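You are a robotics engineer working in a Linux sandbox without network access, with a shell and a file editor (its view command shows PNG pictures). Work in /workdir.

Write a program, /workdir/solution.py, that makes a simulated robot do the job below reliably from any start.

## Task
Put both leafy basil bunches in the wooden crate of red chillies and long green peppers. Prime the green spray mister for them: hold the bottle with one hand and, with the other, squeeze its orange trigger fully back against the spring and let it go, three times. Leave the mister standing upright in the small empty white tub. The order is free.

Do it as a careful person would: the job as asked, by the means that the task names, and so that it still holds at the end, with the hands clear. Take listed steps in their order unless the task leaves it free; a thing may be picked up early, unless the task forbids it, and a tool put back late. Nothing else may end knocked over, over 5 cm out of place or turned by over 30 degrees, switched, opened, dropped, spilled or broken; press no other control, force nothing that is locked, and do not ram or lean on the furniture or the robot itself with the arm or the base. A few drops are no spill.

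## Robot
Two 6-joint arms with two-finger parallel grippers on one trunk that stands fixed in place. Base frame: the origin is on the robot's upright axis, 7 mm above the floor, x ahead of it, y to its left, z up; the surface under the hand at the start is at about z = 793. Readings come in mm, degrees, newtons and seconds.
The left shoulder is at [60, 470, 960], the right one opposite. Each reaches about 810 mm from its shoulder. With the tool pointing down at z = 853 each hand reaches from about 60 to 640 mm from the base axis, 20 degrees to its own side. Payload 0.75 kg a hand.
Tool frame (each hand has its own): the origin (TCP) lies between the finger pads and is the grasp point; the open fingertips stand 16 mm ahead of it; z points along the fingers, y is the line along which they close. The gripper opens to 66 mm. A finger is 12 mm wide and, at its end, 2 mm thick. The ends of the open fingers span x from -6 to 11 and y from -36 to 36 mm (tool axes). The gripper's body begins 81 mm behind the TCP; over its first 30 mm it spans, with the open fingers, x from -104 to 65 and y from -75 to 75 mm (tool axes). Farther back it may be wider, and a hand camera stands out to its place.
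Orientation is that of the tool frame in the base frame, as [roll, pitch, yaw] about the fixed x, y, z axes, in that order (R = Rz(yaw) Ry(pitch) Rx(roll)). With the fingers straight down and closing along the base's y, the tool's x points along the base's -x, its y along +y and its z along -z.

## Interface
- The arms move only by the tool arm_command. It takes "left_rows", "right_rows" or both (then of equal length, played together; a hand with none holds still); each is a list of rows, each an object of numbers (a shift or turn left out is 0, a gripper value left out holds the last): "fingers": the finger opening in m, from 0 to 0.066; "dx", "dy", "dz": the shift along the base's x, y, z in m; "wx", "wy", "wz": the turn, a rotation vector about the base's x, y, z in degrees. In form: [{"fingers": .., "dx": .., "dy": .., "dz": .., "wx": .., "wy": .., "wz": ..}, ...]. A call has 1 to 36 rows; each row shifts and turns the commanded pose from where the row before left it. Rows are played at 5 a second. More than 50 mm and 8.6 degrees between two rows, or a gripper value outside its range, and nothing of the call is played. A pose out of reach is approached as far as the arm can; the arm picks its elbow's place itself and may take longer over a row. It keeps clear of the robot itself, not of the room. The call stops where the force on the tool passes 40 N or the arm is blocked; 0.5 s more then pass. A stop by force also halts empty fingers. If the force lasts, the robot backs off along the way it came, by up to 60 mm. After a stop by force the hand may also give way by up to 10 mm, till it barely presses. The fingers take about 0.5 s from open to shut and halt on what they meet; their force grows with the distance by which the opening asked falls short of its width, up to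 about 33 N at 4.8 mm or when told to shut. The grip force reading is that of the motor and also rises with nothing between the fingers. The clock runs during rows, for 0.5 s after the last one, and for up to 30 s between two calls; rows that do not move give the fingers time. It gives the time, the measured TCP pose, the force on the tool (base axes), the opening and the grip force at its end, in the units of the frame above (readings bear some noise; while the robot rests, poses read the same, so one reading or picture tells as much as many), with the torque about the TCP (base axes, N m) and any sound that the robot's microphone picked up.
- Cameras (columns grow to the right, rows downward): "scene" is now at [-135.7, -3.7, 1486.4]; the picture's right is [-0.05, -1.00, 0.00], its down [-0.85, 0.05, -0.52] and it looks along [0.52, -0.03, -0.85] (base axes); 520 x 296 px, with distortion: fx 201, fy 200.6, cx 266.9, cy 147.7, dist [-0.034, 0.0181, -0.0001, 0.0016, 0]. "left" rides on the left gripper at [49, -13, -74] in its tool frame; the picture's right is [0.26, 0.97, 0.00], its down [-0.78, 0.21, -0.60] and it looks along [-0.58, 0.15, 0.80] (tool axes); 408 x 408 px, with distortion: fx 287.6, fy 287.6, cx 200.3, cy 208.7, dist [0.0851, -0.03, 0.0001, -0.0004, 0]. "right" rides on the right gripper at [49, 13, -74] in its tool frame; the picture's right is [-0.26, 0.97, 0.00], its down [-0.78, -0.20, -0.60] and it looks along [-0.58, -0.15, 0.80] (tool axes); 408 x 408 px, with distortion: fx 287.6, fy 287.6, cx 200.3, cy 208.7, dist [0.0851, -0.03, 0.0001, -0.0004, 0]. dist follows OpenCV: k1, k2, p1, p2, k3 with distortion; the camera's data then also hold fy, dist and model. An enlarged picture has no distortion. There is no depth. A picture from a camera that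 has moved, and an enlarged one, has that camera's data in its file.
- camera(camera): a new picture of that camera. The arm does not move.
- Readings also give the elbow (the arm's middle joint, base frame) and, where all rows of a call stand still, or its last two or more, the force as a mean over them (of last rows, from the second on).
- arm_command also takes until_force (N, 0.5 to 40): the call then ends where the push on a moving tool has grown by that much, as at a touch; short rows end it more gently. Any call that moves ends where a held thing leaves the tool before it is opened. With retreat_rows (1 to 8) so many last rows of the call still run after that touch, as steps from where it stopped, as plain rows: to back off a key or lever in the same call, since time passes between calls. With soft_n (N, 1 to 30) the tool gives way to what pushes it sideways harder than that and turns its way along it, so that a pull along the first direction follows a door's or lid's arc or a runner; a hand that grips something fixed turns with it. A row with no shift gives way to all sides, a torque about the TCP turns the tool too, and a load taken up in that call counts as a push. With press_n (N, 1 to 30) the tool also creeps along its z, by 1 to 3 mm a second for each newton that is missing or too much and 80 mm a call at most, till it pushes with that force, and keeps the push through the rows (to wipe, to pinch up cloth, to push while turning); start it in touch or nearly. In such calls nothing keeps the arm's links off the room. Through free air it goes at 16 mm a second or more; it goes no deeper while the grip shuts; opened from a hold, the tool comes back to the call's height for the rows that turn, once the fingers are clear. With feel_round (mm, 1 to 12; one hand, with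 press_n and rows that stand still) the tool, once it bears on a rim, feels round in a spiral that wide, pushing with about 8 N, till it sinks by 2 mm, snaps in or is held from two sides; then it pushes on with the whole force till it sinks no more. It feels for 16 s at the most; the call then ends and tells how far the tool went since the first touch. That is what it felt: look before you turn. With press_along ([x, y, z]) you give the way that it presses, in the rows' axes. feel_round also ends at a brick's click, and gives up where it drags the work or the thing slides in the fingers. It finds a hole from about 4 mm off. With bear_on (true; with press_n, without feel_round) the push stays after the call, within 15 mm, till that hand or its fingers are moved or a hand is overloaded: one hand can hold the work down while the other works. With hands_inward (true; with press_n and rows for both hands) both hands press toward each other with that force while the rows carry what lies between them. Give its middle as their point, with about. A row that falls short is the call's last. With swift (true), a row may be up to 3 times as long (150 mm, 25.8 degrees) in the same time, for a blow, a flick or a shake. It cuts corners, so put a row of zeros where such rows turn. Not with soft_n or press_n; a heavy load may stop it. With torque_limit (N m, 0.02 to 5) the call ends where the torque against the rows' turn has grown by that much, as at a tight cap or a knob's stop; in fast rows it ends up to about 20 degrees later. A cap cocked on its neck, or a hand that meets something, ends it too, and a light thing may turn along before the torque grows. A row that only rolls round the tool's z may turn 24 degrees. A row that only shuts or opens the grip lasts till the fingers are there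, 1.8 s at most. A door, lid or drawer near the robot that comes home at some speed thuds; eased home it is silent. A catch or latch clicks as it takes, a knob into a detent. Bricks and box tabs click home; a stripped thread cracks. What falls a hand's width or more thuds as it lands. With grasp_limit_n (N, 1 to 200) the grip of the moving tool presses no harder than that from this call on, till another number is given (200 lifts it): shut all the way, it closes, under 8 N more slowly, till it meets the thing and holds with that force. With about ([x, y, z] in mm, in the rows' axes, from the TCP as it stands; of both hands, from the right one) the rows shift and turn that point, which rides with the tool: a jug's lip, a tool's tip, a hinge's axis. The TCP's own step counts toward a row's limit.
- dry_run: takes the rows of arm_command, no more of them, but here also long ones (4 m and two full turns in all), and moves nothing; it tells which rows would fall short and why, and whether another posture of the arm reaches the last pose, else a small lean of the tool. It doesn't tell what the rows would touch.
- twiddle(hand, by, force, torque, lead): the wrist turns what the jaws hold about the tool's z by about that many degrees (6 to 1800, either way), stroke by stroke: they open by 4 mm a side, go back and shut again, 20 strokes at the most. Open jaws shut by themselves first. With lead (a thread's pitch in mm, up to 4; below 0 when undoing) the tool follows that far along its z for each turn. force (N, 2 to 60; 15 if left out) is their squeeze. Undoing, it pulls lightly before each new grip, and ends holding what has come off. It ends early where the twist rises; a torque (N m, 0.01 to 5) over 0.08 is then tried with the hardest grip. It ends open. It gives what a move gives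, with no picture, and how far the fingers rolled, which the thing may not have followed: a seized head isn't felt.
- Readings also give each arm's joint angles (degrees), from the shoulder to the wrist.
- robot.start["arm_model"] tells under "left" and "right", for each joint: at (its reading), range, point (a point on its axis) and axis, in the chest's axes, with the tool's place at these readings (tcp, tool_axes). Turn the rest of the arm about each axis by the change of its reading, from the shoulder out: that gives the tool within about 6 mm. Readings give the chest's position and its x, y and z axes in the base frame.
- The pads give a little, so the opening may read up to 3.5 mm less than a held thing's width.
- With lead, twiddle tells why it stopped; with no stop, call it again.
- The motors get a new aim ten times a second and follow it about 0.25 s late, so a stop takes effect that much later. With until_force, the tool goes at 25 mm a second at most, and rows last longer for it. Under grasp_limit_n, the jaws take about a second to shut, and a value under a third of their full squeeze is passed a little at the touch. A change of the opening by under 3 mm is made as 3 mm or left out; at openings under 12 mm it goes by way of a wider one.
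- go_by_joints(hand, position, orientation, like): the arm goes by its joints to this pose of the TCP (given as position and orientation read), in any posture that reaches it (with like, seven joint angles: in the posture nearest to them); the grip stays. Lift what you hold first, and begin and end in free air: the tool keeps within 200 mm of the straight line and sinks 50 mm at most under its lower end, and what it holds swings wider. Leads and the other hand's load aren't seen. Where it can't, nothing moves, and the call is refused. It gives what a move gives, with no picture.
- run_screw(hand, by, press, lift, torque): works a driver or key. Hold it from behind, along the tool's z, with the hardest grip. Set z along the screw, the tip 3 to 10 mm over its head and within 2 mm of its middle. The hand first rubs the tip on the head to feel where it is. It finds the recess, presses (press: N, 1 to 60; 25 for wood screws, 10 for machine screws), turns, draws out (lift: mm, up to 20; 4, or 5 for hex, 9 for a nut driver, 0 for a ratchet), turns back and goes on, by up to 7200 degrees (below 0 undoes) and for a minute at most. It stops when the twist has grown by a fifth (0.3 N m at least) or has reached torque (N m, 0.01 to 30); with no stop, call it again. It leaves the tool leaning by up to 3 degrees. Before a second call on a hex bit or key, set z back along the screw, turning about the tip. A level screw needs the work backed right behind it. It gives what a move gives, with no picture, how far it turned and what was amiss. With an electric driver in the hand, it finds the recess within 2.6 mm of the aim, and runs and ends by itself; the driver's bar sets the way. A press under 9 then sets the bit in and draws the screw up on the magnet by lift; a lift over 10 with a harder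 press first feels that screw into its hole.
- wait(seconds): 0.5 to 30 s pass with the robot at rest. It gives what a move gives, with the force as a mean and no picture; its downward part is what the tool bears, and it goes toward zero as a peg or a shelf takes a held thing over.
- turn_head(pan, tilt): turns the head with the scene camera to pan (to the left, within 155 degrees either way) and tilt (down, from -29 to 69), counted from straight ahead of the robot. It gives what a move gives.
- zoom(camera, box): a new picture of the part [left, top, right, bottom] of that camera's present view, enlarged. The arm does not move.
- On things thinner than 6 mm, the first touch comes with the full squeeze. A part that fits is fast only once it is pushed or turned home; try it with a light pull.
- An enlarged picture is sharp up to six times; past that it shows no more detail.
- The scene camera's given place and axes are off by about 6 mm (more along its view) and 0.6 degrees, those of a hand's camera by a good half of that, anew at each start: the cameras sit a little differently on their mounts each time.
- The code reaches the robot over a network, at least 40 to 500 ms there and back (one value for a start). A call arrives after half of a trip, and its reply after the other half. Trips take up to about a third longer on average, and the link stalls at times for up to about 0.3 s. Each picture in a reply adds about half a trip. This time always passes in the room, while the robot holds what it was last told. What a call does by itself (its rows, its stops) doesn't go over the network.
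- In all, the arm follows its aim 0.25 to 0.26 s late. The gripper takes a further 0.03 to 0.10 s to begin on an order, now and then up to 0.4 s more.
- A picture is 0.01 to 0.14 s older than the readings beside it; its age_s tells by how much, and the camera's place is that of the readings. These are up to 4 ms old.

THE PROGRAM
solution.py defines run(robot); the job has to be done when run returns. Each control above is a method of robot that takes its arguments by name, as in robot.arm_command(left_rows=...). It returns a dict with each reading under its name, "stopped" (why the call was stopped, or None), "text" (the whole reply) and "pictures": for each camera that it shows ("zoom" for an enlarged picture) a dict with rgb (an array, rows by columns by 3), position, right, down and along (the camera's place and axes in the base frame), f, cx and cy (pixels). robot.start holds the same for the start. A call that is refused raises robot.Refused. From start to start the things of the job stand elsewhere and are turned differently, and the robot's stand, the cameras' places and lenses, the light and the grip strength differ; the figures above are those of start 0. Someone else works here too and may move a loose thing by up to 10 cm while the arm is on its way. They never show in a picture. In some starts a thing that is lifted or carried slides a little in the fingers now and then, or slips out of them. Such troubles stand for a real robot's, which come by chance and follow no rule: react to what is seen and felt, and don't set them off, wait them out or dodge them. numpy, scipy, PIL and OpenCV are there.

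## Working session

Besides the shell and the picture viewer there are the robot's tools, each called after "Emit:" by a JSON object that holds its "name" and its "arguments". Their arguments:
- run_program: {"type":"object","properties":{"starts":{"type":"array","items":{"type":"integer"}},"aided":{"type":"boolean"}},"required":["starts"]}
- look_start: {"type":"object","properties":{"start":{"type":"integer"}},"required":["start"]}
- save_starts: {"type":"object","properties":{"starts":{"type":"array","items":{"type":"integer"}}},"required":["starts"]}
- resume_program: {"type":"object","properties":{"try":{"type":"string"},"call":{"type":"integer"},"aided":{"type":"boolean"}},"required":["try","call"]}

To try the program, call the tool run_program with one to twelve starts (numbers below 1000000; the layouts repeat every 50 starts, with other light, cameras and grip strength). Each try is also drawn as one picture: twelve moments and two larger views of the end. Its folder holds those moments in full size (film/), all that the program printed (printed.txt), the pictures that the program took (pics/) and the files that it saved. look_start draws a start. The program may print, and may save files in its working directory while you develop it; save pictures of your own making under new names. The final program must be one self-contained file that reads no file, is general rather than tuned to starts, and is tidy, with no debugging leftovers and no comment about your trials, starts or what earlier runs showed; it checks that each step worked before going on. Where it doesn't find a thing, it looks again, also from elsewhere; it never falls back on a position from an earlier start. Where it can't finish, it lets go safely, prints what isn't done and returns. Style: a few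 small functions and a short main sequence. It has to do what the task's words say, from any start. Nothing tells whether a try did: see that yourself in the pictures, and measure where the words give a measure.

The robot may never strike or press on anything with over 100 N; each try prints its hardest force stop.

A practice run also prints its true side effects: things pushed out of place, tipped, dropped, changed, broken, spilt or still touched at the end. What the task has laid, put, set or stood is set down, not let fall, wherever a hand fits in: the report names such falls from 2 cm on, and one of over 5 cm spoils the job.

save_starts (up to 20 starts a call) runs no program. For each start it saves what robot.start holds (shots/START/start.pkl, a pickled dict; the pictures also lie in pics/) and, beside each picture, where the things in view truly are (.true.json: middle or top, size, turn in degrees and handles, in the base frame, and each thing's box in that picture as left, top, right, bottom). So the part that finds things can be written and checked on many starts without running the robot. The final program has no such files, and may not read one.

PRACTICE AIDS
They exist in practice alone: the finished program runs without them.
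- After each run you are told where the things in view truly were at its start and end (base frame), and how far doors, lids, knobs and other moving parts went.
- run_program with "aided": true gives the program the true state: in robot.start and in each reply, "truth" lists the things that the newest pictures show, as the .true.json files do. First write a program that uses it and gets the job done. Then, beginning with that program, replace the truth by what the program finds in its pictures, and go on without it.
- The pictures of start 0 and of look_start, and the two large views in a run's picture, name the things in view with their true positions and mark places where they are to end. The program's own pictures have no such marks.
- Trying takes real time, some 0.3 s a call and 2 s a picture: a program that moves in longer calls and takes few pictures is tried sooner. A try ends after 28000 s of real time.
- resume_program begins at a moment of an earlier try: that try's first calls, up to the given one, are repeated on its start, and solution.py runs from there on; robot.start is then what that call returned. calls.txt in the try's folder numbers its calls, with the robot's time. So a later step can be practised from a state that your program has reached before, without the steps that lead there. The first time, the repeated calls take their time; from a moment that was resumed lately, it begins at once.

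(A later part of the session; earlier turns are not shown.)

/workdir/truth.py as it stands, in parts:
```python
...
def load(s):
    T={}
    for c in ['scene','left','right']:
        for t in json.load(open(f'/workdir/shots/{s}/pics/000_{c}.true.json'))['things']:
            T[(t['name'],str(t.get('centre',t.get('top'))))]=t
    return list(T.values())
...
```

View /workdir/view/m.png

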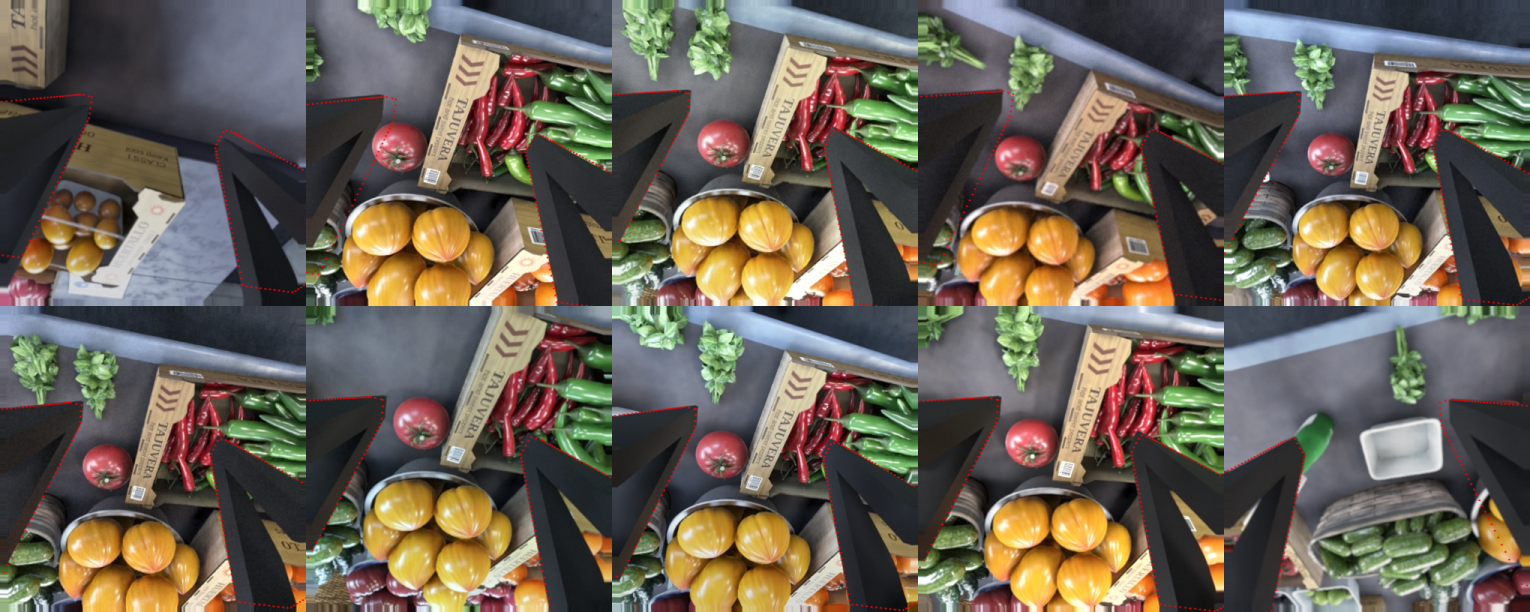

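```bash
cd /workdir
cat > kin.py <<'E'
import numpy as np
from scipy.spatial.transform import Rotation as Rot
from scipy.optimize import least_squares
def fk(model,q):
    R=np.eye(3); t=np.zeros(3)
    for a,p,ax,x in zip(model['at'],model['point'],model['axis'],q):
        r=Rot.from_rotvec(np.array(ax)*np.radians(x-a)).as_matrix(); p=np.array(p)
        t=t+R@(p-r@p); R=R@r
    return R@model['tcp']+t+[0,0,960],R@np.array(model['tool_axes']).T
def ik(model,p,R,q0):
    def f(q):
        a,B=fk(model,q); return np.r_[a-p,200*Rot.from_matrix(B@R.T).as_rotvec(),1e-3*(q-q0)]
    return least_squares(f,np.array(q0,float)).x
E
python3 - <<'E'
import pickle
from kin import *
np.set_printoptions(precision=1,suppress=True,linewidth=200,formatter={'float':lambda x:'%5.1f'%x})
am=pickle.load(open('shots/10/start.pkl','rb'))['arm_model']
J=pickle.load(open('runs/007_start10/jl.pkl','rb'))
last={}
for i,(h,c,q,m,st,F) in enumerate(J):
    q=np.array(q); qc=ik(am[h],*c,q); qm=ik(am[h],*m,q); k=[0,1,3,4,5,6]
    if h in last and (56<i<66 or 72<i<88 or 11<i<19): print(i,h[0],'dq',(qm-last[h])[k],'e',(qc-qm)[k],m[0]-c[0])
    last[h]=qm
E
```

```text
12 l dq [ -0.0   0.1  -0.1   0.0  -0.3  -0.1] e [  0.6  -1.6   4.3  -1.9  -3.7   1.3] [  1.3  -0.7   6.2]
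13 l dq [  0.0  -0.0   1.3   0.0  -1.0   0.0] e [  0.7  -1.9   4.2  -1.9  -3.5   1.3] [  1.7  -0.3   1.7]
14 l dq [  0.0   0.0  -0.1  -0.1   0.3   0.1] e [  0.7  -2.0   3.5  -1.8  -3.0   1.3] [  1.5   0.7  -3.1]
15 l dq [  0.1  -0.1  -1.0  -0.0   1.1   0.0] e [  0.6  -1.6   3.0  -1.8  -2.9   1.3] [  0.2   1.2  -1.8]
16 l dq [  0.1   5.5   3.2   0.1  -6.1  -0.0] e [  0.5  -0.4   2.0  -1.9  -2.8   1.3] [ -0.8   1.3   5.3]
17 l dq [ -0.1  -8.1  -3.6  -0.0   6.5   0.0] e [  0.5  -4.7   4.4  -1.8  -3.7   1.1] [  0.0  -0.6 -28.3]
18 l dq [-26.0 -34.1  51.1  -0.4   5.2 -10.6] e [  0.1  -2.4   2.5  -1.4  -2.3   0.3] [  1.4  -5.6  -4.4]
57 r dq [ -0.0   0.0  -0.3  -0.2   0.0   0.5] e [  0.1  -1.9  -0.4   0.3   0.1   0.2] [ -2.9  -2.4 -19.0]
58 r dq [  0.0  -0.1   0.1   0.0  -0.1   0.2] e [  0.1  -2.1  -0.3   0.3   0.2   0.2] [ -2.0  -2.6 -20.8]
59 r dq [  0.0   0.0  -0.1  -0.1   0.0   0.1] e [  0.2  -2.5  -0.1   0.3   0.0   0.3] [ -1.5  -2.5 -22.6]
60 l dq [ 46.9  30.3  14.9 -84.4 -51.7 -101.0] e [  0.1   0.0  -1.1   0.0   0.5   0.1] [ -0.3   3.0  -7.1]
61 l dq [  0.0   0.3  -1.7   1.1   0.4  -1.6] e [  0.2  -0.4  -0.7  -0.0   0.3  -0.0] [  0.5   2.3  -8.9]
62 l dq [  0.1  -0.0  -0.0   0.2   0.1  -0.2] e [  0.1  -0.7  -0.6  -0.1   0.3  -0.1] [  0.4   1.4 -10.8]
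63 l dq [  0.1   0.1  -0.1   0.2   0.2  -0.3] e [ -0.0  -1.1  -0.3  -0.2   0.1   0.1] [ -0.4   0.5 -12.9]
64 l dq [ -0.0  -0.0   0.1   0.0  -0.1  -0.3] e [ -0.1  -1.4  -0.4  -0.1   0.1   0.1] [ -1.4  -0.3 -15.5]
65 l dq [ -0.0  -0.0  -0.0   0.3   0.1  -0.5] e [ -0.2  -1.6  -0.3  -0.2  -0.1   0.1] [ -2.2  -0.5 -18.3]
73 l dq [ -1.8   2.9  -1.6  -2.1  -2.0   1.3] e [ -0.4  -0.2  -0.8  -0.6  -0.4   0.4] [ -4.2   2.4  -8.5]
74 l dq [ -0.4   0.1  -1.7   1.0  -0.1  -2.0] e [ -0.4  -0.4  -0.7  -0.2  -0.5   0.0] [ -3.7   1.7  -8.9]
75 l dq [  3.5  15.3 -27.3  12.5  28.7  -6.3] e [  0.4  -0.0  -1.2  -0.1   0.3  -0.1] [  2.5   3.8  -6.9]
76 l dq [  0.0   0.7  -1.7   0.6   0.8  -1.4] e [  0.7  -0.2  -1.6  -0.3   0.4  -0.3] [  4.9   6.1 -12.6]
77 l dq [  0.1   0.5  -1.3   0.6   0.8  -1.3] e [  0.8  -0.5  -1.9  -0.6   0.3  -0.1] [  6.1   7.9 -17.4]
78 l dq [  0.1   0.4  -1.1   0.5   0.4  -1.4] e [  0.9  -0.6  -2.1  -0.9   0.4   0.3] [  6.6   8.3 -21.1]
79 l dq [  0.1   0.3  -0.9   0.2   0.4  -1.0] e [  0.9  -1.0  -1.8  -1.0   0.2   0.7] [  6.4   8.0 -24.0]
80 l dq [ -0.0   0.0  -0.1   0.1   0.0  -0.1] e [  0.9  -1.3  -1.8  -1.1   0.3   0.5] [  6.2   7.5 -26.6]
81 l dq [  0.1  -0.0   0.1  -0.1   0.0  -0.1] e [  0.8  -1.5  -1.9  -0.9   0.4   0.3] [  5.4   6.8 -28.7]
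82 l dq [  0.1   0.1  -0.1  -0.1  -0.1  -0.1] e [  0.6  -1.8  -1.7  -0.8   0.4   0.2] [  4.2   5.0 -30.4]
83 l dq [  0.0   0.1  -0.2   0.0   0.1  -0.2] e [  0.4  -2.4  -0.8  -0.8   0.1   0.5] [  2.6   3.0 -31.8]
84 l dq [ -3.7 -14.6  33.2 -14.7 -30.9  13.8] e [ -0.3  -2.9   0.3  -1.1  -0.5   0.5] [ -2.2   0.5 -30.3]
85 l dq [  9.0 -11.4  12.6   2.1   7.5   2.9] e [  0.0  -2.5   0.0  -0.5   0.1   0.2] [  0.0  -0.6 -24.0]
86 l dq [ -2.1 -24.9  14.5   5.4  -0.0 -11.7] e [ -0.5  -2.1   0.1  -0.4  -0.6  -0.2] [ -1.9  -4.9 -15.7]
87 r dq [  0.2  -9.7  -3.4  -7.9   0.1  16.6] e [ -0.0  -3.2  -1.0   0.7   0.4   0.2] [ -1.0  -1.2 -35.9]
```

```bash
cd /workdir; python3 - <<'E'
import pickle
from kin import *
np.set_printoptions(precision=1,suppress=True,linewidth=200,formatter={'float':lambda x:'%5.2f'%x})
for run,s in(('008',8),('008',11),('008',25),('007',10)):
  am=pickle.load(open(f'shots/{s}/start.pkl','rb'))['arm_model']
  J=pickle.load(open(f'runs/{run}_start{s}/jl.pkl','rb'))
  last={};A=[]
  for i,(h,c,q,m,st,F) in enumerate(J):
    if s==10 and i<44: continue
    q=np.array(q); qc=ik(am[h],*c,q); qm=ik(am[h],*m,q); k=[0,1,3,4,5,6]
    if h in last: A.append(((qm-last[h])[k],(qc-qm)[k]))
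    last[h]=qm
  A=np.array(A)
  for sg in(1,-1): print(s,sg,' | '.join('%5.2f+-%.2f'%(A[sg*A[:,0,j]>1.5,1,j].mean(),A[sg*A[:,0,j]>1.5,1,j].std()) if (sg*A[:,0,j]>1.5).any() else '-' for j in range(6)))
for s in [1,3,7,8,16,17,21,24,29,31,33,36]:
  d=pickle.load(open(f'shots/{s}/start.pkl','rb')); am=d['arm_model'];o=[]
  for (h,c,q,m,st,F) in pickle.load(open(f'runs/009_start{s}/jl.pkl','rb')):
    q=np.array(q); qc=ik(am[h],*c,q); qm=ik(am[h],*m,q); o+=[np.sign(q-d[h+'_joint angles'])[[1,3]].astype(int),(qc-qm)[[1,3]]]
  print(s,*o)
E
```

```text
8 1  0.15+-0.00 |  1.31+-0.13 | -1.21+-0.49 | - |  1.22+-0.41 |  0.30+-0.03
8 -1 - | -1.26+-0.21 | -2.05+-0.64 | - |  0.52+-0.35 | -0.27+-0.00
11 1  0.16+-0.00 |  1.31+-0.19 | -1.39+-0.46 | - |  1.37+-0.46 |  0.19+-0.09
11 -1 -0.04+-0.00 | -1.47+-0.20 | -2.31+-0.85 | - |  0.68+-0.31 | -0.43+-0.00
25 1  0.01+-0.00 |  1.48+-0.22 | -1.57+-0.60 | - |  1.19+-0.41 |  0.23+-0.17
25 -1 - | -0.98+-0.14 | -2.40+-0.77 | - |  0.72+-0.39 | -0.05+-0.00
10 1  0.28+-0.19 | -0.10+-0.31 |  0.04+-0.35 |  0.09+-0.57 |  0.24+-0.13 |  0.30+-0.21
10 -1 -0.21+-0.17 | -2.66+-0.36 | -1.01+-0.32 | -0.19+-0.63 | -0.14+-0.39 | -0.31+-0.46
1 [-1  1] [-0.97  0.81] [-1  1] [-1.32  1.08]
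3 [-1  1] [-0.75  0.91] [-1  1] [-0.69  0.15]
7 [-1  1] [-0.55  0.63] [-1  1] [-0.77 -0.22]
8 [-1  1] [-0.38  0.52] [-1  1] [-0.11  1.25]
16 [-1  1] [-1.34  1.80] [-1  1] [-1.20  0.41]
17 [-1  1] [-0.92  0.87] [-1 -1] [-0.81 -0.61]
21 [-1  1] [-1.16  1.12] [-1  1] [-0.75  0.76]
24 [-1  1] [-0.70  0.27] [-1  1] [-0.81  0.80]
29 [-1  1] [-1.30  1.74] [-1  1] [-1.11  0.84]
31 [-1  1] [-0.67  0.57] [-1  1] [-0.57  0.96]
33 [-1  1] [-0.73  0.53] [-1  1] [ 0.11  0.67]
36 [-1  1] [-0.71  0.43] [-1  1] [-0.10  0.83]
```

```bash
cd /workdir && ls && cat vis.py
```

```text
cam.py
exp1.py
exp2.py
exp3.py
kin.py
lib0.py
mdl.py
mont.py
pics
pp.sh
runs
shots
solution.py
start0
t1.py
t2.py
t3.py
t4.py
t5.py
tools_list.py
truth.py
view
vis.py
from collections import namedtuple

import cv2
import numpy as np
from scipy.spatial import ConvexHull
from scipy.spatial.transform import Rotation

GREEN, ORANGE, WHITE, PALE, RED, WOOD, DARK = range(7)
Pose = namedtuple("Pose", "at axes")
Part = namedtuple("Part", "colour corners faces")
UP = np.array([0.0, 0.0, 1.0])

def turn(axes, *degrees):
    return Rotation.from_euler(axes, np.squeeze(degrees), degrees=True).as_matrix()

def ramp(value, low, high):
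    return np.clip((value - low) / (high - low), 0, 1)

def colours(rgb):
    rgb = cv2.GaussianBlur(rgb.astype(np.float32), (0, 0), 0.7)
    hue = cv2.cvtColor(rgb, cv2.COLOR_RGB2HSV)[..., 0]
    r, g, b = rgb.transpose(2, 0, 1)
    most, least = rgb.max(2), rgb.min(2)
    vivid = (most - least) / (most + 12)
    def near(middle, width):
        return ramp(abs((hue - middle + 180) % 360 - 180), width + 5, width - 3)
    light = least / max(np.percentile(least, 99.5), 120)
    return np.stack([ramp((g - np.maximum(r, b)) / (most + 12), 0.03, 0.25),
                     near(33, 17) * ramp(vivid, 0.2, 0.6) * ramp(r, 30, 70),
                     ramp(light, 0.25, 1.0) * ramp(vivid, 0.4, 0.2),
                     ramp(light, 0.15, 0.75),
                     near(355, 17) * ramp(vivid, 0.3, 0.5), near(32, 20) * ramp(vivid, 0.1, 0.28),
                     ramp(np.log(most + 8), np.log(150), np.log(25))]).astype(np.float32)

def part(colour, *rings):
    hull = ConvexHull(np.vstack(rings))
    return Part(colour, hull.points[hull.vertices], np.unique(hull.equations.round(3), axis=0))

def oval(z, a, b, power=2.0):
    angles = np.linspace(0, 2 * np.pi, 24, endpoint=False)
    circle = np.c_[np.cos(angles), np.sin(angles)]
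    return np.c_[np.sign(circle) * abs(circle) ** (2 / power) * (a, b), np.full(24, z)]

def slab(*profile):
    return [(x, side * y, z) for x, y, z in profile for side in (-1, 1)]

class View:
    def __init__(self, picture):
        self.eye = np.array(picture["position"], float)
        self.axes = np.array([picture[name] for name in ("right", "down", "along")], float)
        self.lens = np.array([[picture["f"], 0, picture["cx"]], [0, picture.get("fy", picture["f"]), picture["cy"]], [0, 0, 1]])
        self.rgb = np.ascontiguousarray(picture["rgb"])
        self.size = self.rgb.shape[1::-1]
        if "dist" in picture:
            maps = cv2.initUndistortRectifyMap(self.lens, np.array(picture["dist"], float), None, self.lens, self.size, cv2.CV_32FC1)
            self.rgb = cv2.remap(self.rgb, *maps, cv2.INTER_LINEAR, borderMode=cv2.BORDER_REPLICATE)
        self.colours = colours(self.rgb)
        self.blurs = {}

    def pixels(self, points):
        seen = (np.asarray(points) - self.eye) @ (self.lens @ self.axes).T
        return seen[..., :2] / np.maximum(seen[..., 2:], 5)

    def on_level(self, pixels, z):
        rays = np.insert(np.asarray(pixels, float), 2, 1, axis=-1) @ np.linalg.inv(self.lens @ self.axes).T
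        return self.eye + rays * (z - self.eye[2]) / np.minimum(rays[..., 2:], -1e-3)

    def scale(self, point):
        return self.lens[0, 0] / max((point - self.eye) @ self.axes[2], 30)

    def sample(self, colour, pixels, blur):
        blur = 2 ** (round(2 * np.log2(max(blur, 0.7))) / 2)
        if (colour, blur) not in self.blurs:
            self.blurs[colour, blur] = cv2.GaussianBlur(self.colours[colour], (0, 0), blur)
        return cv2.remap(self.blurs[colour, blur], pixels.astype(np.float32), None, cv2.INTER_LINEAR, borderMode=cv2.BORDER_REPLICATE)

def outline(model, pose, view, gap=4):
    eye = (view.eye - pose.at) @ pose.axes
    edges = []
    for piece in model:
        flat = view.pixels(piece.corners @ pose.axes.T + pose.at)
        ring = cv2.convexHull(flat.astype(np.float32), returnPoints=False).ravel()
        ring = np.append(ring, ring[0])
        sides = np.diff(flat[ring], axis=0)
        way = np.append(0, np.cumsum(np.hypot(*sides.T)))
        marks = np.arange(0, way[-1], gap * view.scale(piece.corners.mean(0) @ pose.axes.T + pose.at))
        points = np.transpose([np.interp(marks, way, values) for values in piece.corners[ring].T])
        sides = sides[np.searchsorted(way, marks, "right") - 1]
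        outward = sides[:, ::-1] * (1, -1) / np.hypot(*sides.T)[:, None]
        shown = np.ones(len(points), bool)
        for other in model:
            if other is not piece:
                slope = (points - eye) @ other.faces[:, :3].T + 1e-9
                meets = -(other.faces[:, :3] @ eye + other.faces[:, 3]) / slope
                enter, leave = np.where(slope < 0, meets, 0).max(1), np.where(slope > 0, meets, 99).min(1)
                shown &= (enter > leave) | ((enter > 0.995) & (other.colour != piece.colour))
        if shown.any():
            edges.append((piece.colour, points[shown], outward[shown]))
    return edges

def contrast(edges, view, places, axes, blur):
    total, count = 0, 0
    for colour, points, outward in edges:
        world = points @ np.swapaxes(axes, -1, -2) + places[:, None]
        flat = view.pixels(world)
        wide = max(blur * view.scale(world[0].mean(0)), 0.8)
        inside = np.all((flat > 2) & (flat < np.array(view.size) - 3), axis=-1)
        step = view.sample(colour, flat - 1.5 * wide * outward, wide) - view.sample(colour, flat + 1.5 * wide * outward, wide)
        total += (step * inside).sum(1)
        count += inside.mean(0).sum()
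    return total / max(count, 30)

def fit(model, view, guess, shift, swing, blurs=(6, 4, 3, 2, 1.4, 1, 0.7)):
    random = np.random.default_rng(0)
    middle = np.mean([piece.corners.mean(0) for piece in model], axis=0)
    spread = np.append(shift, np.radians(swing))
    def posed(steps):
        axes = Rotation.from_rotvec((steps * spread)[..., 3:]).as_matrix() @ guess.axes
        return Pose(guess.at + (steps * spread)[..., :3] + (guess.axes - axes) @ middle, axes)
    best, scatter = np.zeros(6), np.eye(6)
    for blur in blurs:
        edges = outline(model, posed(best), view)
        for _ in range(4):
            steps = random.multivariate_normal(best, scatter, 300)
            merit = contrast(edges, view, *posed(steps), blur) - 0.003 * (steps ** 2).sum(1)
            elite = steps[np.argsort(-merit)[:30]]
            scatter = 0.25 * scatter + 0.75 * (elite - best).T @ (elite - best) / 30
            best = elite.mean(0)
    return posed(best), float(contrast(edges, view, *posed(best[None]), 1.4)[0])

MISTER = [
    part(GREEN, oval(0, 38, 24, 2.4), oval(6, 40, 26, 2.4), oval(78, 40, 26, 2.4), oval(100, 34, 23, 2.3), oval(138, 14, 14)),
    part(GREEN, oval(133, 13.3, 13.3), oval(162, 13.3, 13.3)),
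    part(ORANGE, oval(162, 16.3, 16.3), oval(180, 16.3, 16.3)),
    part(ORANGE, oval(178, 10, 10), oval(193, 10, 10)),
    part(WHITE, slab((-19, 12, 190.5), (-33.5, 11.5, 208), (-23.5, 12.5, 218), (-23.5, 10.5, 221), (42.5, 10.5, 224),
                     (44.5, 12, 220), (42.5, 12, 202))),
    part(WHITE, slab((-38, 12, 181.5), (-33, 12, 181.5), (-18, 12, 191.5), (-33.5, 11.5, 208))),
    part(ORANGE, slab((44, 8, 206), (59, 8, 206), (59, 8, 220), (44, 8, 220))),
    part(ORANGE, slab((35, 7, 198), (41, 7, 198), (46.5, 7, 174), (44, 7, 155), (40, 7, 155))),
]
def rounded(z, a, b, radius):
    ring = oval(z, radius, radius) @ turn("z", 7.5)
    return ring + np.sign(ring) * (a - radius, b - radius, 0)
TUB = [part(WHITE, rounded(51, 67, 52, 13), rounded(55, 67, 52, 13)),
       part(PALE, rounded(0, 54, 39, 12), rounded(52, 63, 48, 14))]
CRATE = [part(WOOD, slab((-113, 177, 0), (113, 177, 0), (113, 177, 80), (-113, 177, 80)))]

def search(model, view, stances, xs, ys):
    """Scans a stretch of the table for the model in any of these stances."""
    near = np.array([(x, y, 0) for x in range(-36, 40, 8) for y in range(-36, 40, 8)])
    seeds = []
    for x in range(xs[0] + 40, xs[1] + 40, 80):
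        for y in range(ys[0] + 40, ys[1] + 40, 80):
            for stance in stances:
                pose = Pose(stance.at + (x, y, 0), stance.axes)
                merit = contrast(outline(model, pose, view, 8), view, pose.at + near, pose.axes[None], 4)
                seeds.append((merit.max(), Pose(pose.at + near[merit.argmax()], pose.axes)))
    seeds.sort(key=lambda seed: -seed[0])
    return max((fit(model, view, pose, (10, 10, 7), (0.5, 0.5, 12)) for _, pose in seeds[:5]), key=lambda found: found[1])
```

```bash
cd /workdir && cat lib0.py && cat exp1.py && cat kin.py && cat mdl.py && cat truth.py && cat mont.py && cat pp.sh
```

```text
import numpy as np, pickle, json
from scipy.spatial.transform import Rotation as Rot
def proj(p,X):
    d=np.array(X)-p['position']; z=d@p['along']
    return p['cx']+p['f']*(d@p['right'])/z, p['cy']+p['f']*(d@p['down'])/z
def Rz(a): return Rot.from_euler('z',a,degrees=True).as_matrix()
def Ry(a): return Rot.from_euler('y',a,degrees=True).as_matrix()
def aim(az,tilt,roll=0):
    """tool z leans by tilt from straight down toward azimuth az; roll 0: camera under/behind"""
    return Rz(az)@Ry(180-tilt)@Rz(roll)
class Bot:
    def __init__(s,robot):
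        s.robot=robot; s.r=robot.start; s.truth={}; s.note(s.r); s.log=[]; s.jl=[]
        s.cmd={h:s.pose(h) for h in('left','right')}
    def note(s,r):
        for t in r.get('truth',[]) or []:
            k=t['name']
            if k=='basil bunch': k+=str(int(t['size'][0]))
            if 'top' in t: k+=' top'
            s.truth[k]=t
        if 'left_position' in r: s.r=r
        return r
    def pose(s,h):
        return np.array(s.r[h+'_position']),Rot.from_euler('xyz',s.r[h+'_orientation'],degrees=True).as_matrix()
    def move(s,step=30,turn=7,fingers=None,show=True,**kw):
        T={h:kw.pop(h) for h in('left','right') if h in kw}
        D={}
        n=1
        for h,(p,R) in T.items():
            p0,R0=s.cmd[h]
            if R is None: R=R0
            d=np.array(p,float)-p0; w=Rot.from_matrix(R@R0.T).as_rotvec(degrees=True)
            n=max(n,int(np.ceil(max(np.linalg.norm(d)/step,np.linalg.norm(w)/turn))))
            D[h]=(d,w); s.cmd[h]=(np.array(p,float),R)
        n=min(n,36)
        for h,(d,w) in D.items():
            row=dict(zip(('dx','dy','dz','wx','wy','wz'),map(float,[*(d/1000/n),*(w/n)])))
            if fingers is not None: row['fingers']=fingers/1000
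            kw[h+'_rows']=[row]*n
        r=s.note(s.robot.arm_command(**kw))
        for h in T: s.jl.append((h,s.cmd[h],r[h+'_joint angles'],s.pose(h),r['stopped'],r[h+'_ft_force']))
        if r['stopped']:
            print('STOP',r['stopped'])
            for h in T: s.cmd[h]=s.pose(h)
        if show:
            for h in T: s.show(h)
        return r
    def show(s,h,tag=''):
        p,R=s.pose(h); r=s.r
        print(tag,'t',r['time_s'],h,p,'err',np.round(p-s.cmd[h][0],1),np.round(Rot.from_matrix(R@s.cmd[h][1].T).as_rotvec(degrees=True),1),'F',r[h+'_ft_force'],'g',r[h+'_grip_width'],r[h+'_finger_force'],'q',np.round(r[h+'_joint angles']).astype(int),r['stopped'] or '',[l for l in r['text'].split('\n') if 'sound' in l or 'heard' in l] or '')
    def grip(s,h,w,**kw):
        r=s.note(s.robot.arm_command(**{h+'_rows':[dict(fingers=w/1000)]},**kw)); s.show(h,'grip'); return r
    def cam(s,c):
        r=s.note(s.robot.camera(camera=c)); p=r['pictures'][c]; s.log.append((c,p,dict(s.truth),{k:v for k,v in s.r.items() if k!='pictures'})); return p
    def zoom(s,c,box):
        r=s.note(s.robot.zoom(camera=c,box=[int(b) for b in box])); p=r['pictures']['zoom']; s.log.append((c+'z',p,dict(s.truth),{k:v for k,v in s.r.items() if k!='pictures'})); return p
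    def zoom_at(s,X,k):
        u,v=proj(s.scene,X); return s.zoom('scene',[u-260/k,v-148/k,u+260/k,v+148/k])
    def head(s,pan=0,tilt=52):
        s.note(s.robot.turn_head(pan=pan,tilt=tilt)); s.scene=s.cam('scene')
    def save(s): pickle.dump(s.log,open('log.pkl','wb')); pickle.dump(s.jl,open('jl.pkl','wb'))
    def settle(s,h,p,R=None,tol=2,n=8):
        p=np.array(p,float)
        for i in range(n):
            q,Q=s.pose(h); e=p-q
            if np.linalg.norm(e)<tol: break
            s.move(**{h:(s.cmd[h][0]+e,None)},show=False)
        print('   settled',h,np.round(s.pose(h)[0]-p,1),i)
    def go(s,h,p,R=None,tol=2,**kw):
        s.move(**{h:(p,R)},**kw); s.settle(h,p,R,tol)
    def rel(s,h,d,**kw):
        return s.move(**{h:(s.cmd[h][0]+np.array(d,float),None)},**kw)
SH={'left':np.array([60,470,960.]),'right':np.array([60,-470,960.])}
def wrap(a,m=360): return (a+m/2)%m-m/2
def radial(h,p): return np.degrees(np.arctan2(p[1]-SH[h][1],p[0]-SH[h][0]))
def lean(h,p,az):
    a=radial(h,p)
    for t in range(0,60):
        R=Rz(a)@Ry(-t)@Rz(-a)@aim(az,0)
        if np.linalg.norm(np.array(p)-200*R[:,2]-SH[h])<585: break
    return R,t
def up(p,z): return np.array([p[0],p[1],z],float)
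def dirv(a): return Rz(a)[:,0]
def tr(b,k): 
    t=b.truth[k]; print('  TRUE',k,{a:t[a] for a in t if a in('centre','yaw','tilt','now','foot_top_z')})
def mister(b):
    t=b.truth['water mister']; nu=t['yaw']+180
    return up(np.array(t['centre'])-10*dirv(nu),t['foot_top_z'][0]),nu
def run(robot):
    b=Bot(robot)
    try: job(b)
    finally: b.save()
def job(b):
    M='water mister'
    b.move(left=([330,400,1150],None),right=([330,-480,1150],None))
    b.head(0,50)
    z0=b.truth['water mister']['foot_top_z'][0]
    cr=b.truth['chilli crate']; cy=wrap(cr['yaw']+90,180)
    for i,k in enumerate(['basil bunch113','basil bunch112']):
        t=b.truth[k]; c=np.array(t['centre']); h='left'
        az=radial(h,c)+wrap(t['yaw']-radial(h,c),180)
        p=up(c,z0+190); b.move(left=(p,lean(h,p,az)[0]),show=False); b.cam(h)
        t=b.truth[k]; c=np.array(t['centre'])
        p=up(c,z0+110); b.go(h,p,lean(h,p,az)[0],show=False)
        p=up(c,z0+28); b.move(left=(b.cmd[h][0]-[0,0,82],lean(h,p,az)[0]),step=10)
        b.grip(h,0,grasp_limit_n=9)
        p=up(c,z0+170); b.move(left=(p,lean(h,p,az)[0]),step=20,show=False)
        g=np.array(cr['centre'])+Rz(cy)@[45-90*i,-85,0]
        b.move(left=(up(g,z0+170),aim(cy-90,0)),show=False)
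        b.move(left=(up(g,z0+78),aim(cy-90,0)),step=10); b.cam(h); tr(b,k)
        b.grip(h,66)
        b.rel(h,[0,0,120],step=15,show=False); b.cam(h); tr(b,k)
    b.move(left=([330,300,1150],aim(0,0)))
    h='right'; b.cam('scene')
    c,nu=mister(b)
    P=np.array([cr['centre'][0]-70,-70,z0])
    opts=[(max(abs(wrap(nu+f-radial(h,c))),abs(wrap(90+f-radial(h,P)))),f) for f in(0,180)]
    f=min(opts)[1]
    a0=radial(h,c)+wrap(nu+f-radial(h,c)); a1=radial(h,P)+wrap(90+f-radial(h,P))
    p=up(c,z0+300); b.move(right=((p+b.cmd[h][0])/2,aim(a0/2,0)));b.move(right=(p,aim(a0,0))); b.cam(h)
    c,nu=mister(b)
    b.go(h,up(c,z0+260)); b.cam(h)
    b.rel(h,[0,0,-50],step=10); b.settle(h,up(c,z0+208)); b.cam(h); tr(b,M)
    b.grip(h,0,grasp_limit_n=200); b.cam(h); tr(b,M)
    b.go(h,up(c,z0+208+20),step=10,tol=6); b.cam(h); tr(b,M)
    b.move(right=(b.cmd[h][0]+(P-c)*[1,.3,0],aim((a0+a1)/2,0)),step=15)
    b.move(right=(up(P,b.cmd[h][0][2]),aim(a1,0)),step=15); b.cam(h); tr(b,M)
    b.go(h,up(P,z0+207),step=5); b.cam(h); tr(b,M)
    b.grip(h,66); b.rel(h,[0,0,80],step=15); b.cam(h); tr(b,M)
    b.move(right=([P[0],-250,z0+300],aim(a1,0)))
    r=b.note(b.robot.go_by_joints(hand=h,position=[P[0],-170,z0+200],orientation=list(Rot.from_matrix(aim(90,75,180)).as_euler('xyz',degrees=True))))
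    b.cmd[h]=(np.array([P[0],-170,z0+200]),aim(90,75,180)); b.show(h); b.cam(h); b.cam('scene')
    c,nu=mister(b)
    b.go(h,up(c-70*dirv(nu),z0+112),aim(nu,73,180)); b.cam(h)
    b.go(h,up(c-2*dirv(nu),z0+112),step=10); b.cam(h); tr(b,M)
    b.grip(h,0,grasp_limit_n=20); b.cam(h); b.zoom_at(up(c,z0+130),3); tr(b,M)
    h='left'
    p=[P[0]-60,30,z0+260]
    r=b.note(b.robot.go_by_joints(hand=h,position=p,orientation=list(Rot.from_matrix(aim(-35,70,180)).as_euler('xyz',degrees=True))))
    b.cmd[h]=(np.array(p),aim(-35,70,180)); b.show(h); b.cam(h); b.cam('scene')
    c,nu=mister(b)
    def at(th,back):
        a=nu-90-th; front=47*np.cos(np.radians(th))+7*np.sin(np.radians(th))
        R=aim(a,70,180)
        return up(c+dirv(a+90)*(front-16)/2,z0+170)-back*R[:,2],R
    b.go(h,*at(40,80)); b.cam(h)
    b.go(h,*at(40,30),step=10); b.cam(h)
    b.go(h,*at(40,5),step=5); b.cam(h); b.zoom_at(up(c,z0+160),5)
    b.go(h,*at(15,5),step=5,turn=3); b.cam(h); b.zoom_at(up(c,z0+160),5)
    for i in range(3):
        b.grip(h,0,grasp_limit_n=200); b.cam(h); tr(b,M); tr(b,M+' trigger')
        if i==0: b.zoom_at(up(c,z0+160),5)
        b.grip(h,66); b.cam(h); tr(b,M+' trigger')
    b.move(left=at(40,5),turn=3); b.move(left=at(40,100),step=10); b.rel(h,[0,100,100])
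    h='right'
    t=b.truth['small serving tub top']; g=np.array(t['top']); a=45+wrap(t['yaw']-45,180)
    b.rel(h,[0,0,95],step=10); b.cam(h); tr(b,M)
    b.go(h,up(g,z0+112+80),aim(a,73,180),step=15,turn=4,tol=4); b.cam(h); b.zoom_at(up(g,z0+100),3);tr(b,M)
    b.go(h,up(g,z0+114),step=8,tol=4); b.cam(h); tr(b,M)
    b.grip(h,66); b.rel(h,-70*aim(a,73)[:,2],step=10); b.rel(h,[0,0,100]);b.zoom_at(up(g,z0+100),3);tr(b,M)
import numpy as np
from scipy.spatial.transform import Rotation as Rot
from scipy.optimize import least_squares
def fk(model,q):
    R=np.eye(3); t=np.zeros(3)
    for a,p,ax,x in zip(model['at'],model['point'],model['axis'],q):
        r=Rot.from_rotvec(np.array(ax)*np.radians(x-a)).as_matrix(); p=np.array(p)
        t=t+R@(p-r@p); R=R@r
    return R@model['tcp']+t+[0,0,960],R@np.array(model['tool_axes']).T
def ik(model,p,R,q0):
    def f(q):
        a,B=fk(model,q); return np.r_[a-p,200*Rot.from_matrix(B@R.T).as_rotvec(),1e-3*(q-q0)]
    return least_squares(f,np.array(q0,float)).x
from vis import *
P0=dict(a0=37,b0=24,a1=39,b1=26,z2=80,pw=2.4,z3=100,a3=33.5,b3=23,z4=138,r4=13.5,rn=13,zc0=162,zc1=181,rc=16,
 tx=-38,ty=12,tz=180,ux=-20,uz=190,bx=-33,by=13,bz=208,cx=-24,cy=11,cz=221,dx=41,dy=9,dz=224,ex=44,ey=11,ez=220,fx=43,fy=11,fz=200,gy=13,
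 nx=60,ny=8,n0=206,n1=222,wy=7,k0=33,k1=42,k2=47,k3=38,k4=44,k5=39,kz=174,kb=155)
def mister(P):
    globals().update(P)
    return [part(GREEN,oval(0,a0,b0,pw),oval(6,a1,b1,pw),oval(z2,a1,b1,pw),oval(z3,a3,b3,pw),oval(z4,r4,r4)),
     part(GREEN,oval(z4-5,rn,rn),oval(zc0,rn,rn)),
     part(ORANGE,oval(zc0,rc,rc),oval(zc1,rc,rc)),
     part(ORANGE,oval(zc1-2,10,10),oval(193,10,10)),
     part(WHITE,slab((ux,gy,uz),(bx,by,bz),(cx,cy,cz),(cx,cy+2,cz-3),(dx,dy,dz),(ex,ey,ez),(fx,fy,fz))),
     part(WHITE,slab((tx,ty,tz),(tx+5,ty,tz),(ux+1,gy,uz+1),(bx,by,bz))),
     part(ORANGE,slab((44,ny,n0),(nx,ny,n0),(nx,ny,n1),(44,ny,n1))),
     part(ORANGE,slab((k0,wy,198),(k1,wy,198),(k2,wy,kz),(k3,wy,kz),(k4,wy,kb),(k5,wy,kb)))]
def draw(view,model,pose,im=None,col=None):
    im=np.ascontiguousarray(view.rgb[...,::-1]) if im is None else im
    for c,p,n in outline(model,pose,view,2):
        for u in view.pixels(p@pose.axes.T+pose.at):
            if abs(u).max()<5000: cv2.circle(im,tuple((u*16).round().astype(int)),10,col or [(255,0,255),(255,255,0),(0,0,255),(0,255,255),(0,255,0),(255,0,0)][c],-1,cv2.LINE_AA,4)
    return im
def true_mister(T):
    t=T['water mister']; R=turn('z',t['yaw']+180)
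    return Pose(np.array([*t['centre'][:2],t['foot_top_z'][0]])-10*R[:,0],R)
def rv(A,B): return Rotation.from_matrix(A@B.T).as_rotvec(degrees=True)
import json,pickle,numpy as np
def load(s):
    T={}
    for c in ['scene','left','right']:
        for t in json.load(open(f'/workdir/shots/{s}/pics/000_{c}.true.json'))['things']:
            T[(t['name'],str(t.get('centre',t.get('top'))))]=t
    return list(T.values())
if __name__=='__main__':
  for s in range(40):
    T=load(s)
    f=lambda t:'(%4d,%4d,%4d)'%(*t.get('centre',t.get('top'))[:2],t['yaw'])
    b=sorted([t for t in T if 'basil' in t['name']],key=lambda t:-t['size'][2])
    g=lambda n:[t for t in T if t['name']==n][0]
    m=g('water mister')
    print('%2d'%s,'z',int(m['foot_top_z'][0]),'crate',f(g('chilli crate')),'B',*map(f,b),'tub',f(g('small serving tub')),'M',f(m))
import sys,cv2,numpy as np
def mont(files,cols=3,out='/workdir/view/m.png',scale=1.0,label=True):
    ims=[cv2.imread(f) if isinstance(f,str) else f for f in files]
    if scale!=1: ims=[cv2.resize(i,None,fx=scale,fy=scale,interpolation=cv2.INTER_CUBIC if scale>1 else cv2.INTER_AREA) for i in ims]
    h=max(i.shape[0] for i in ims); w=max(i.shape[1] for i in ims)
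    rows=(len(ims)+cols-1)//cols
    M=np.zeros((rows*h,min(cols,len(ims))*w,3),np.uint8)
    for k,i in enumerate(ims):
        r,c=divmod(k,cols); M[r*h:r*h+i.shape[0],c*w:c*w+i.shape[1]]=i
        if label and isinstance(files[k],str): cv2.putText(M,files[k].split('/')[-1][:-4],(c*w+3,r*h+12),0,0.42,(0,255,255),1)
    cv2.imwrite(out,M)
if __name__=='__main__':
    mont(sys.argv[3:],int(sys.argv[1]),scale=float(sys.argv[2]))
sed "s/\.0\b//g; s/'//g; s/  */ /g; s/foot_top_z/z/; s/water mister/M/; s/the commanded pose is now the measured one/RESET/" $1
```

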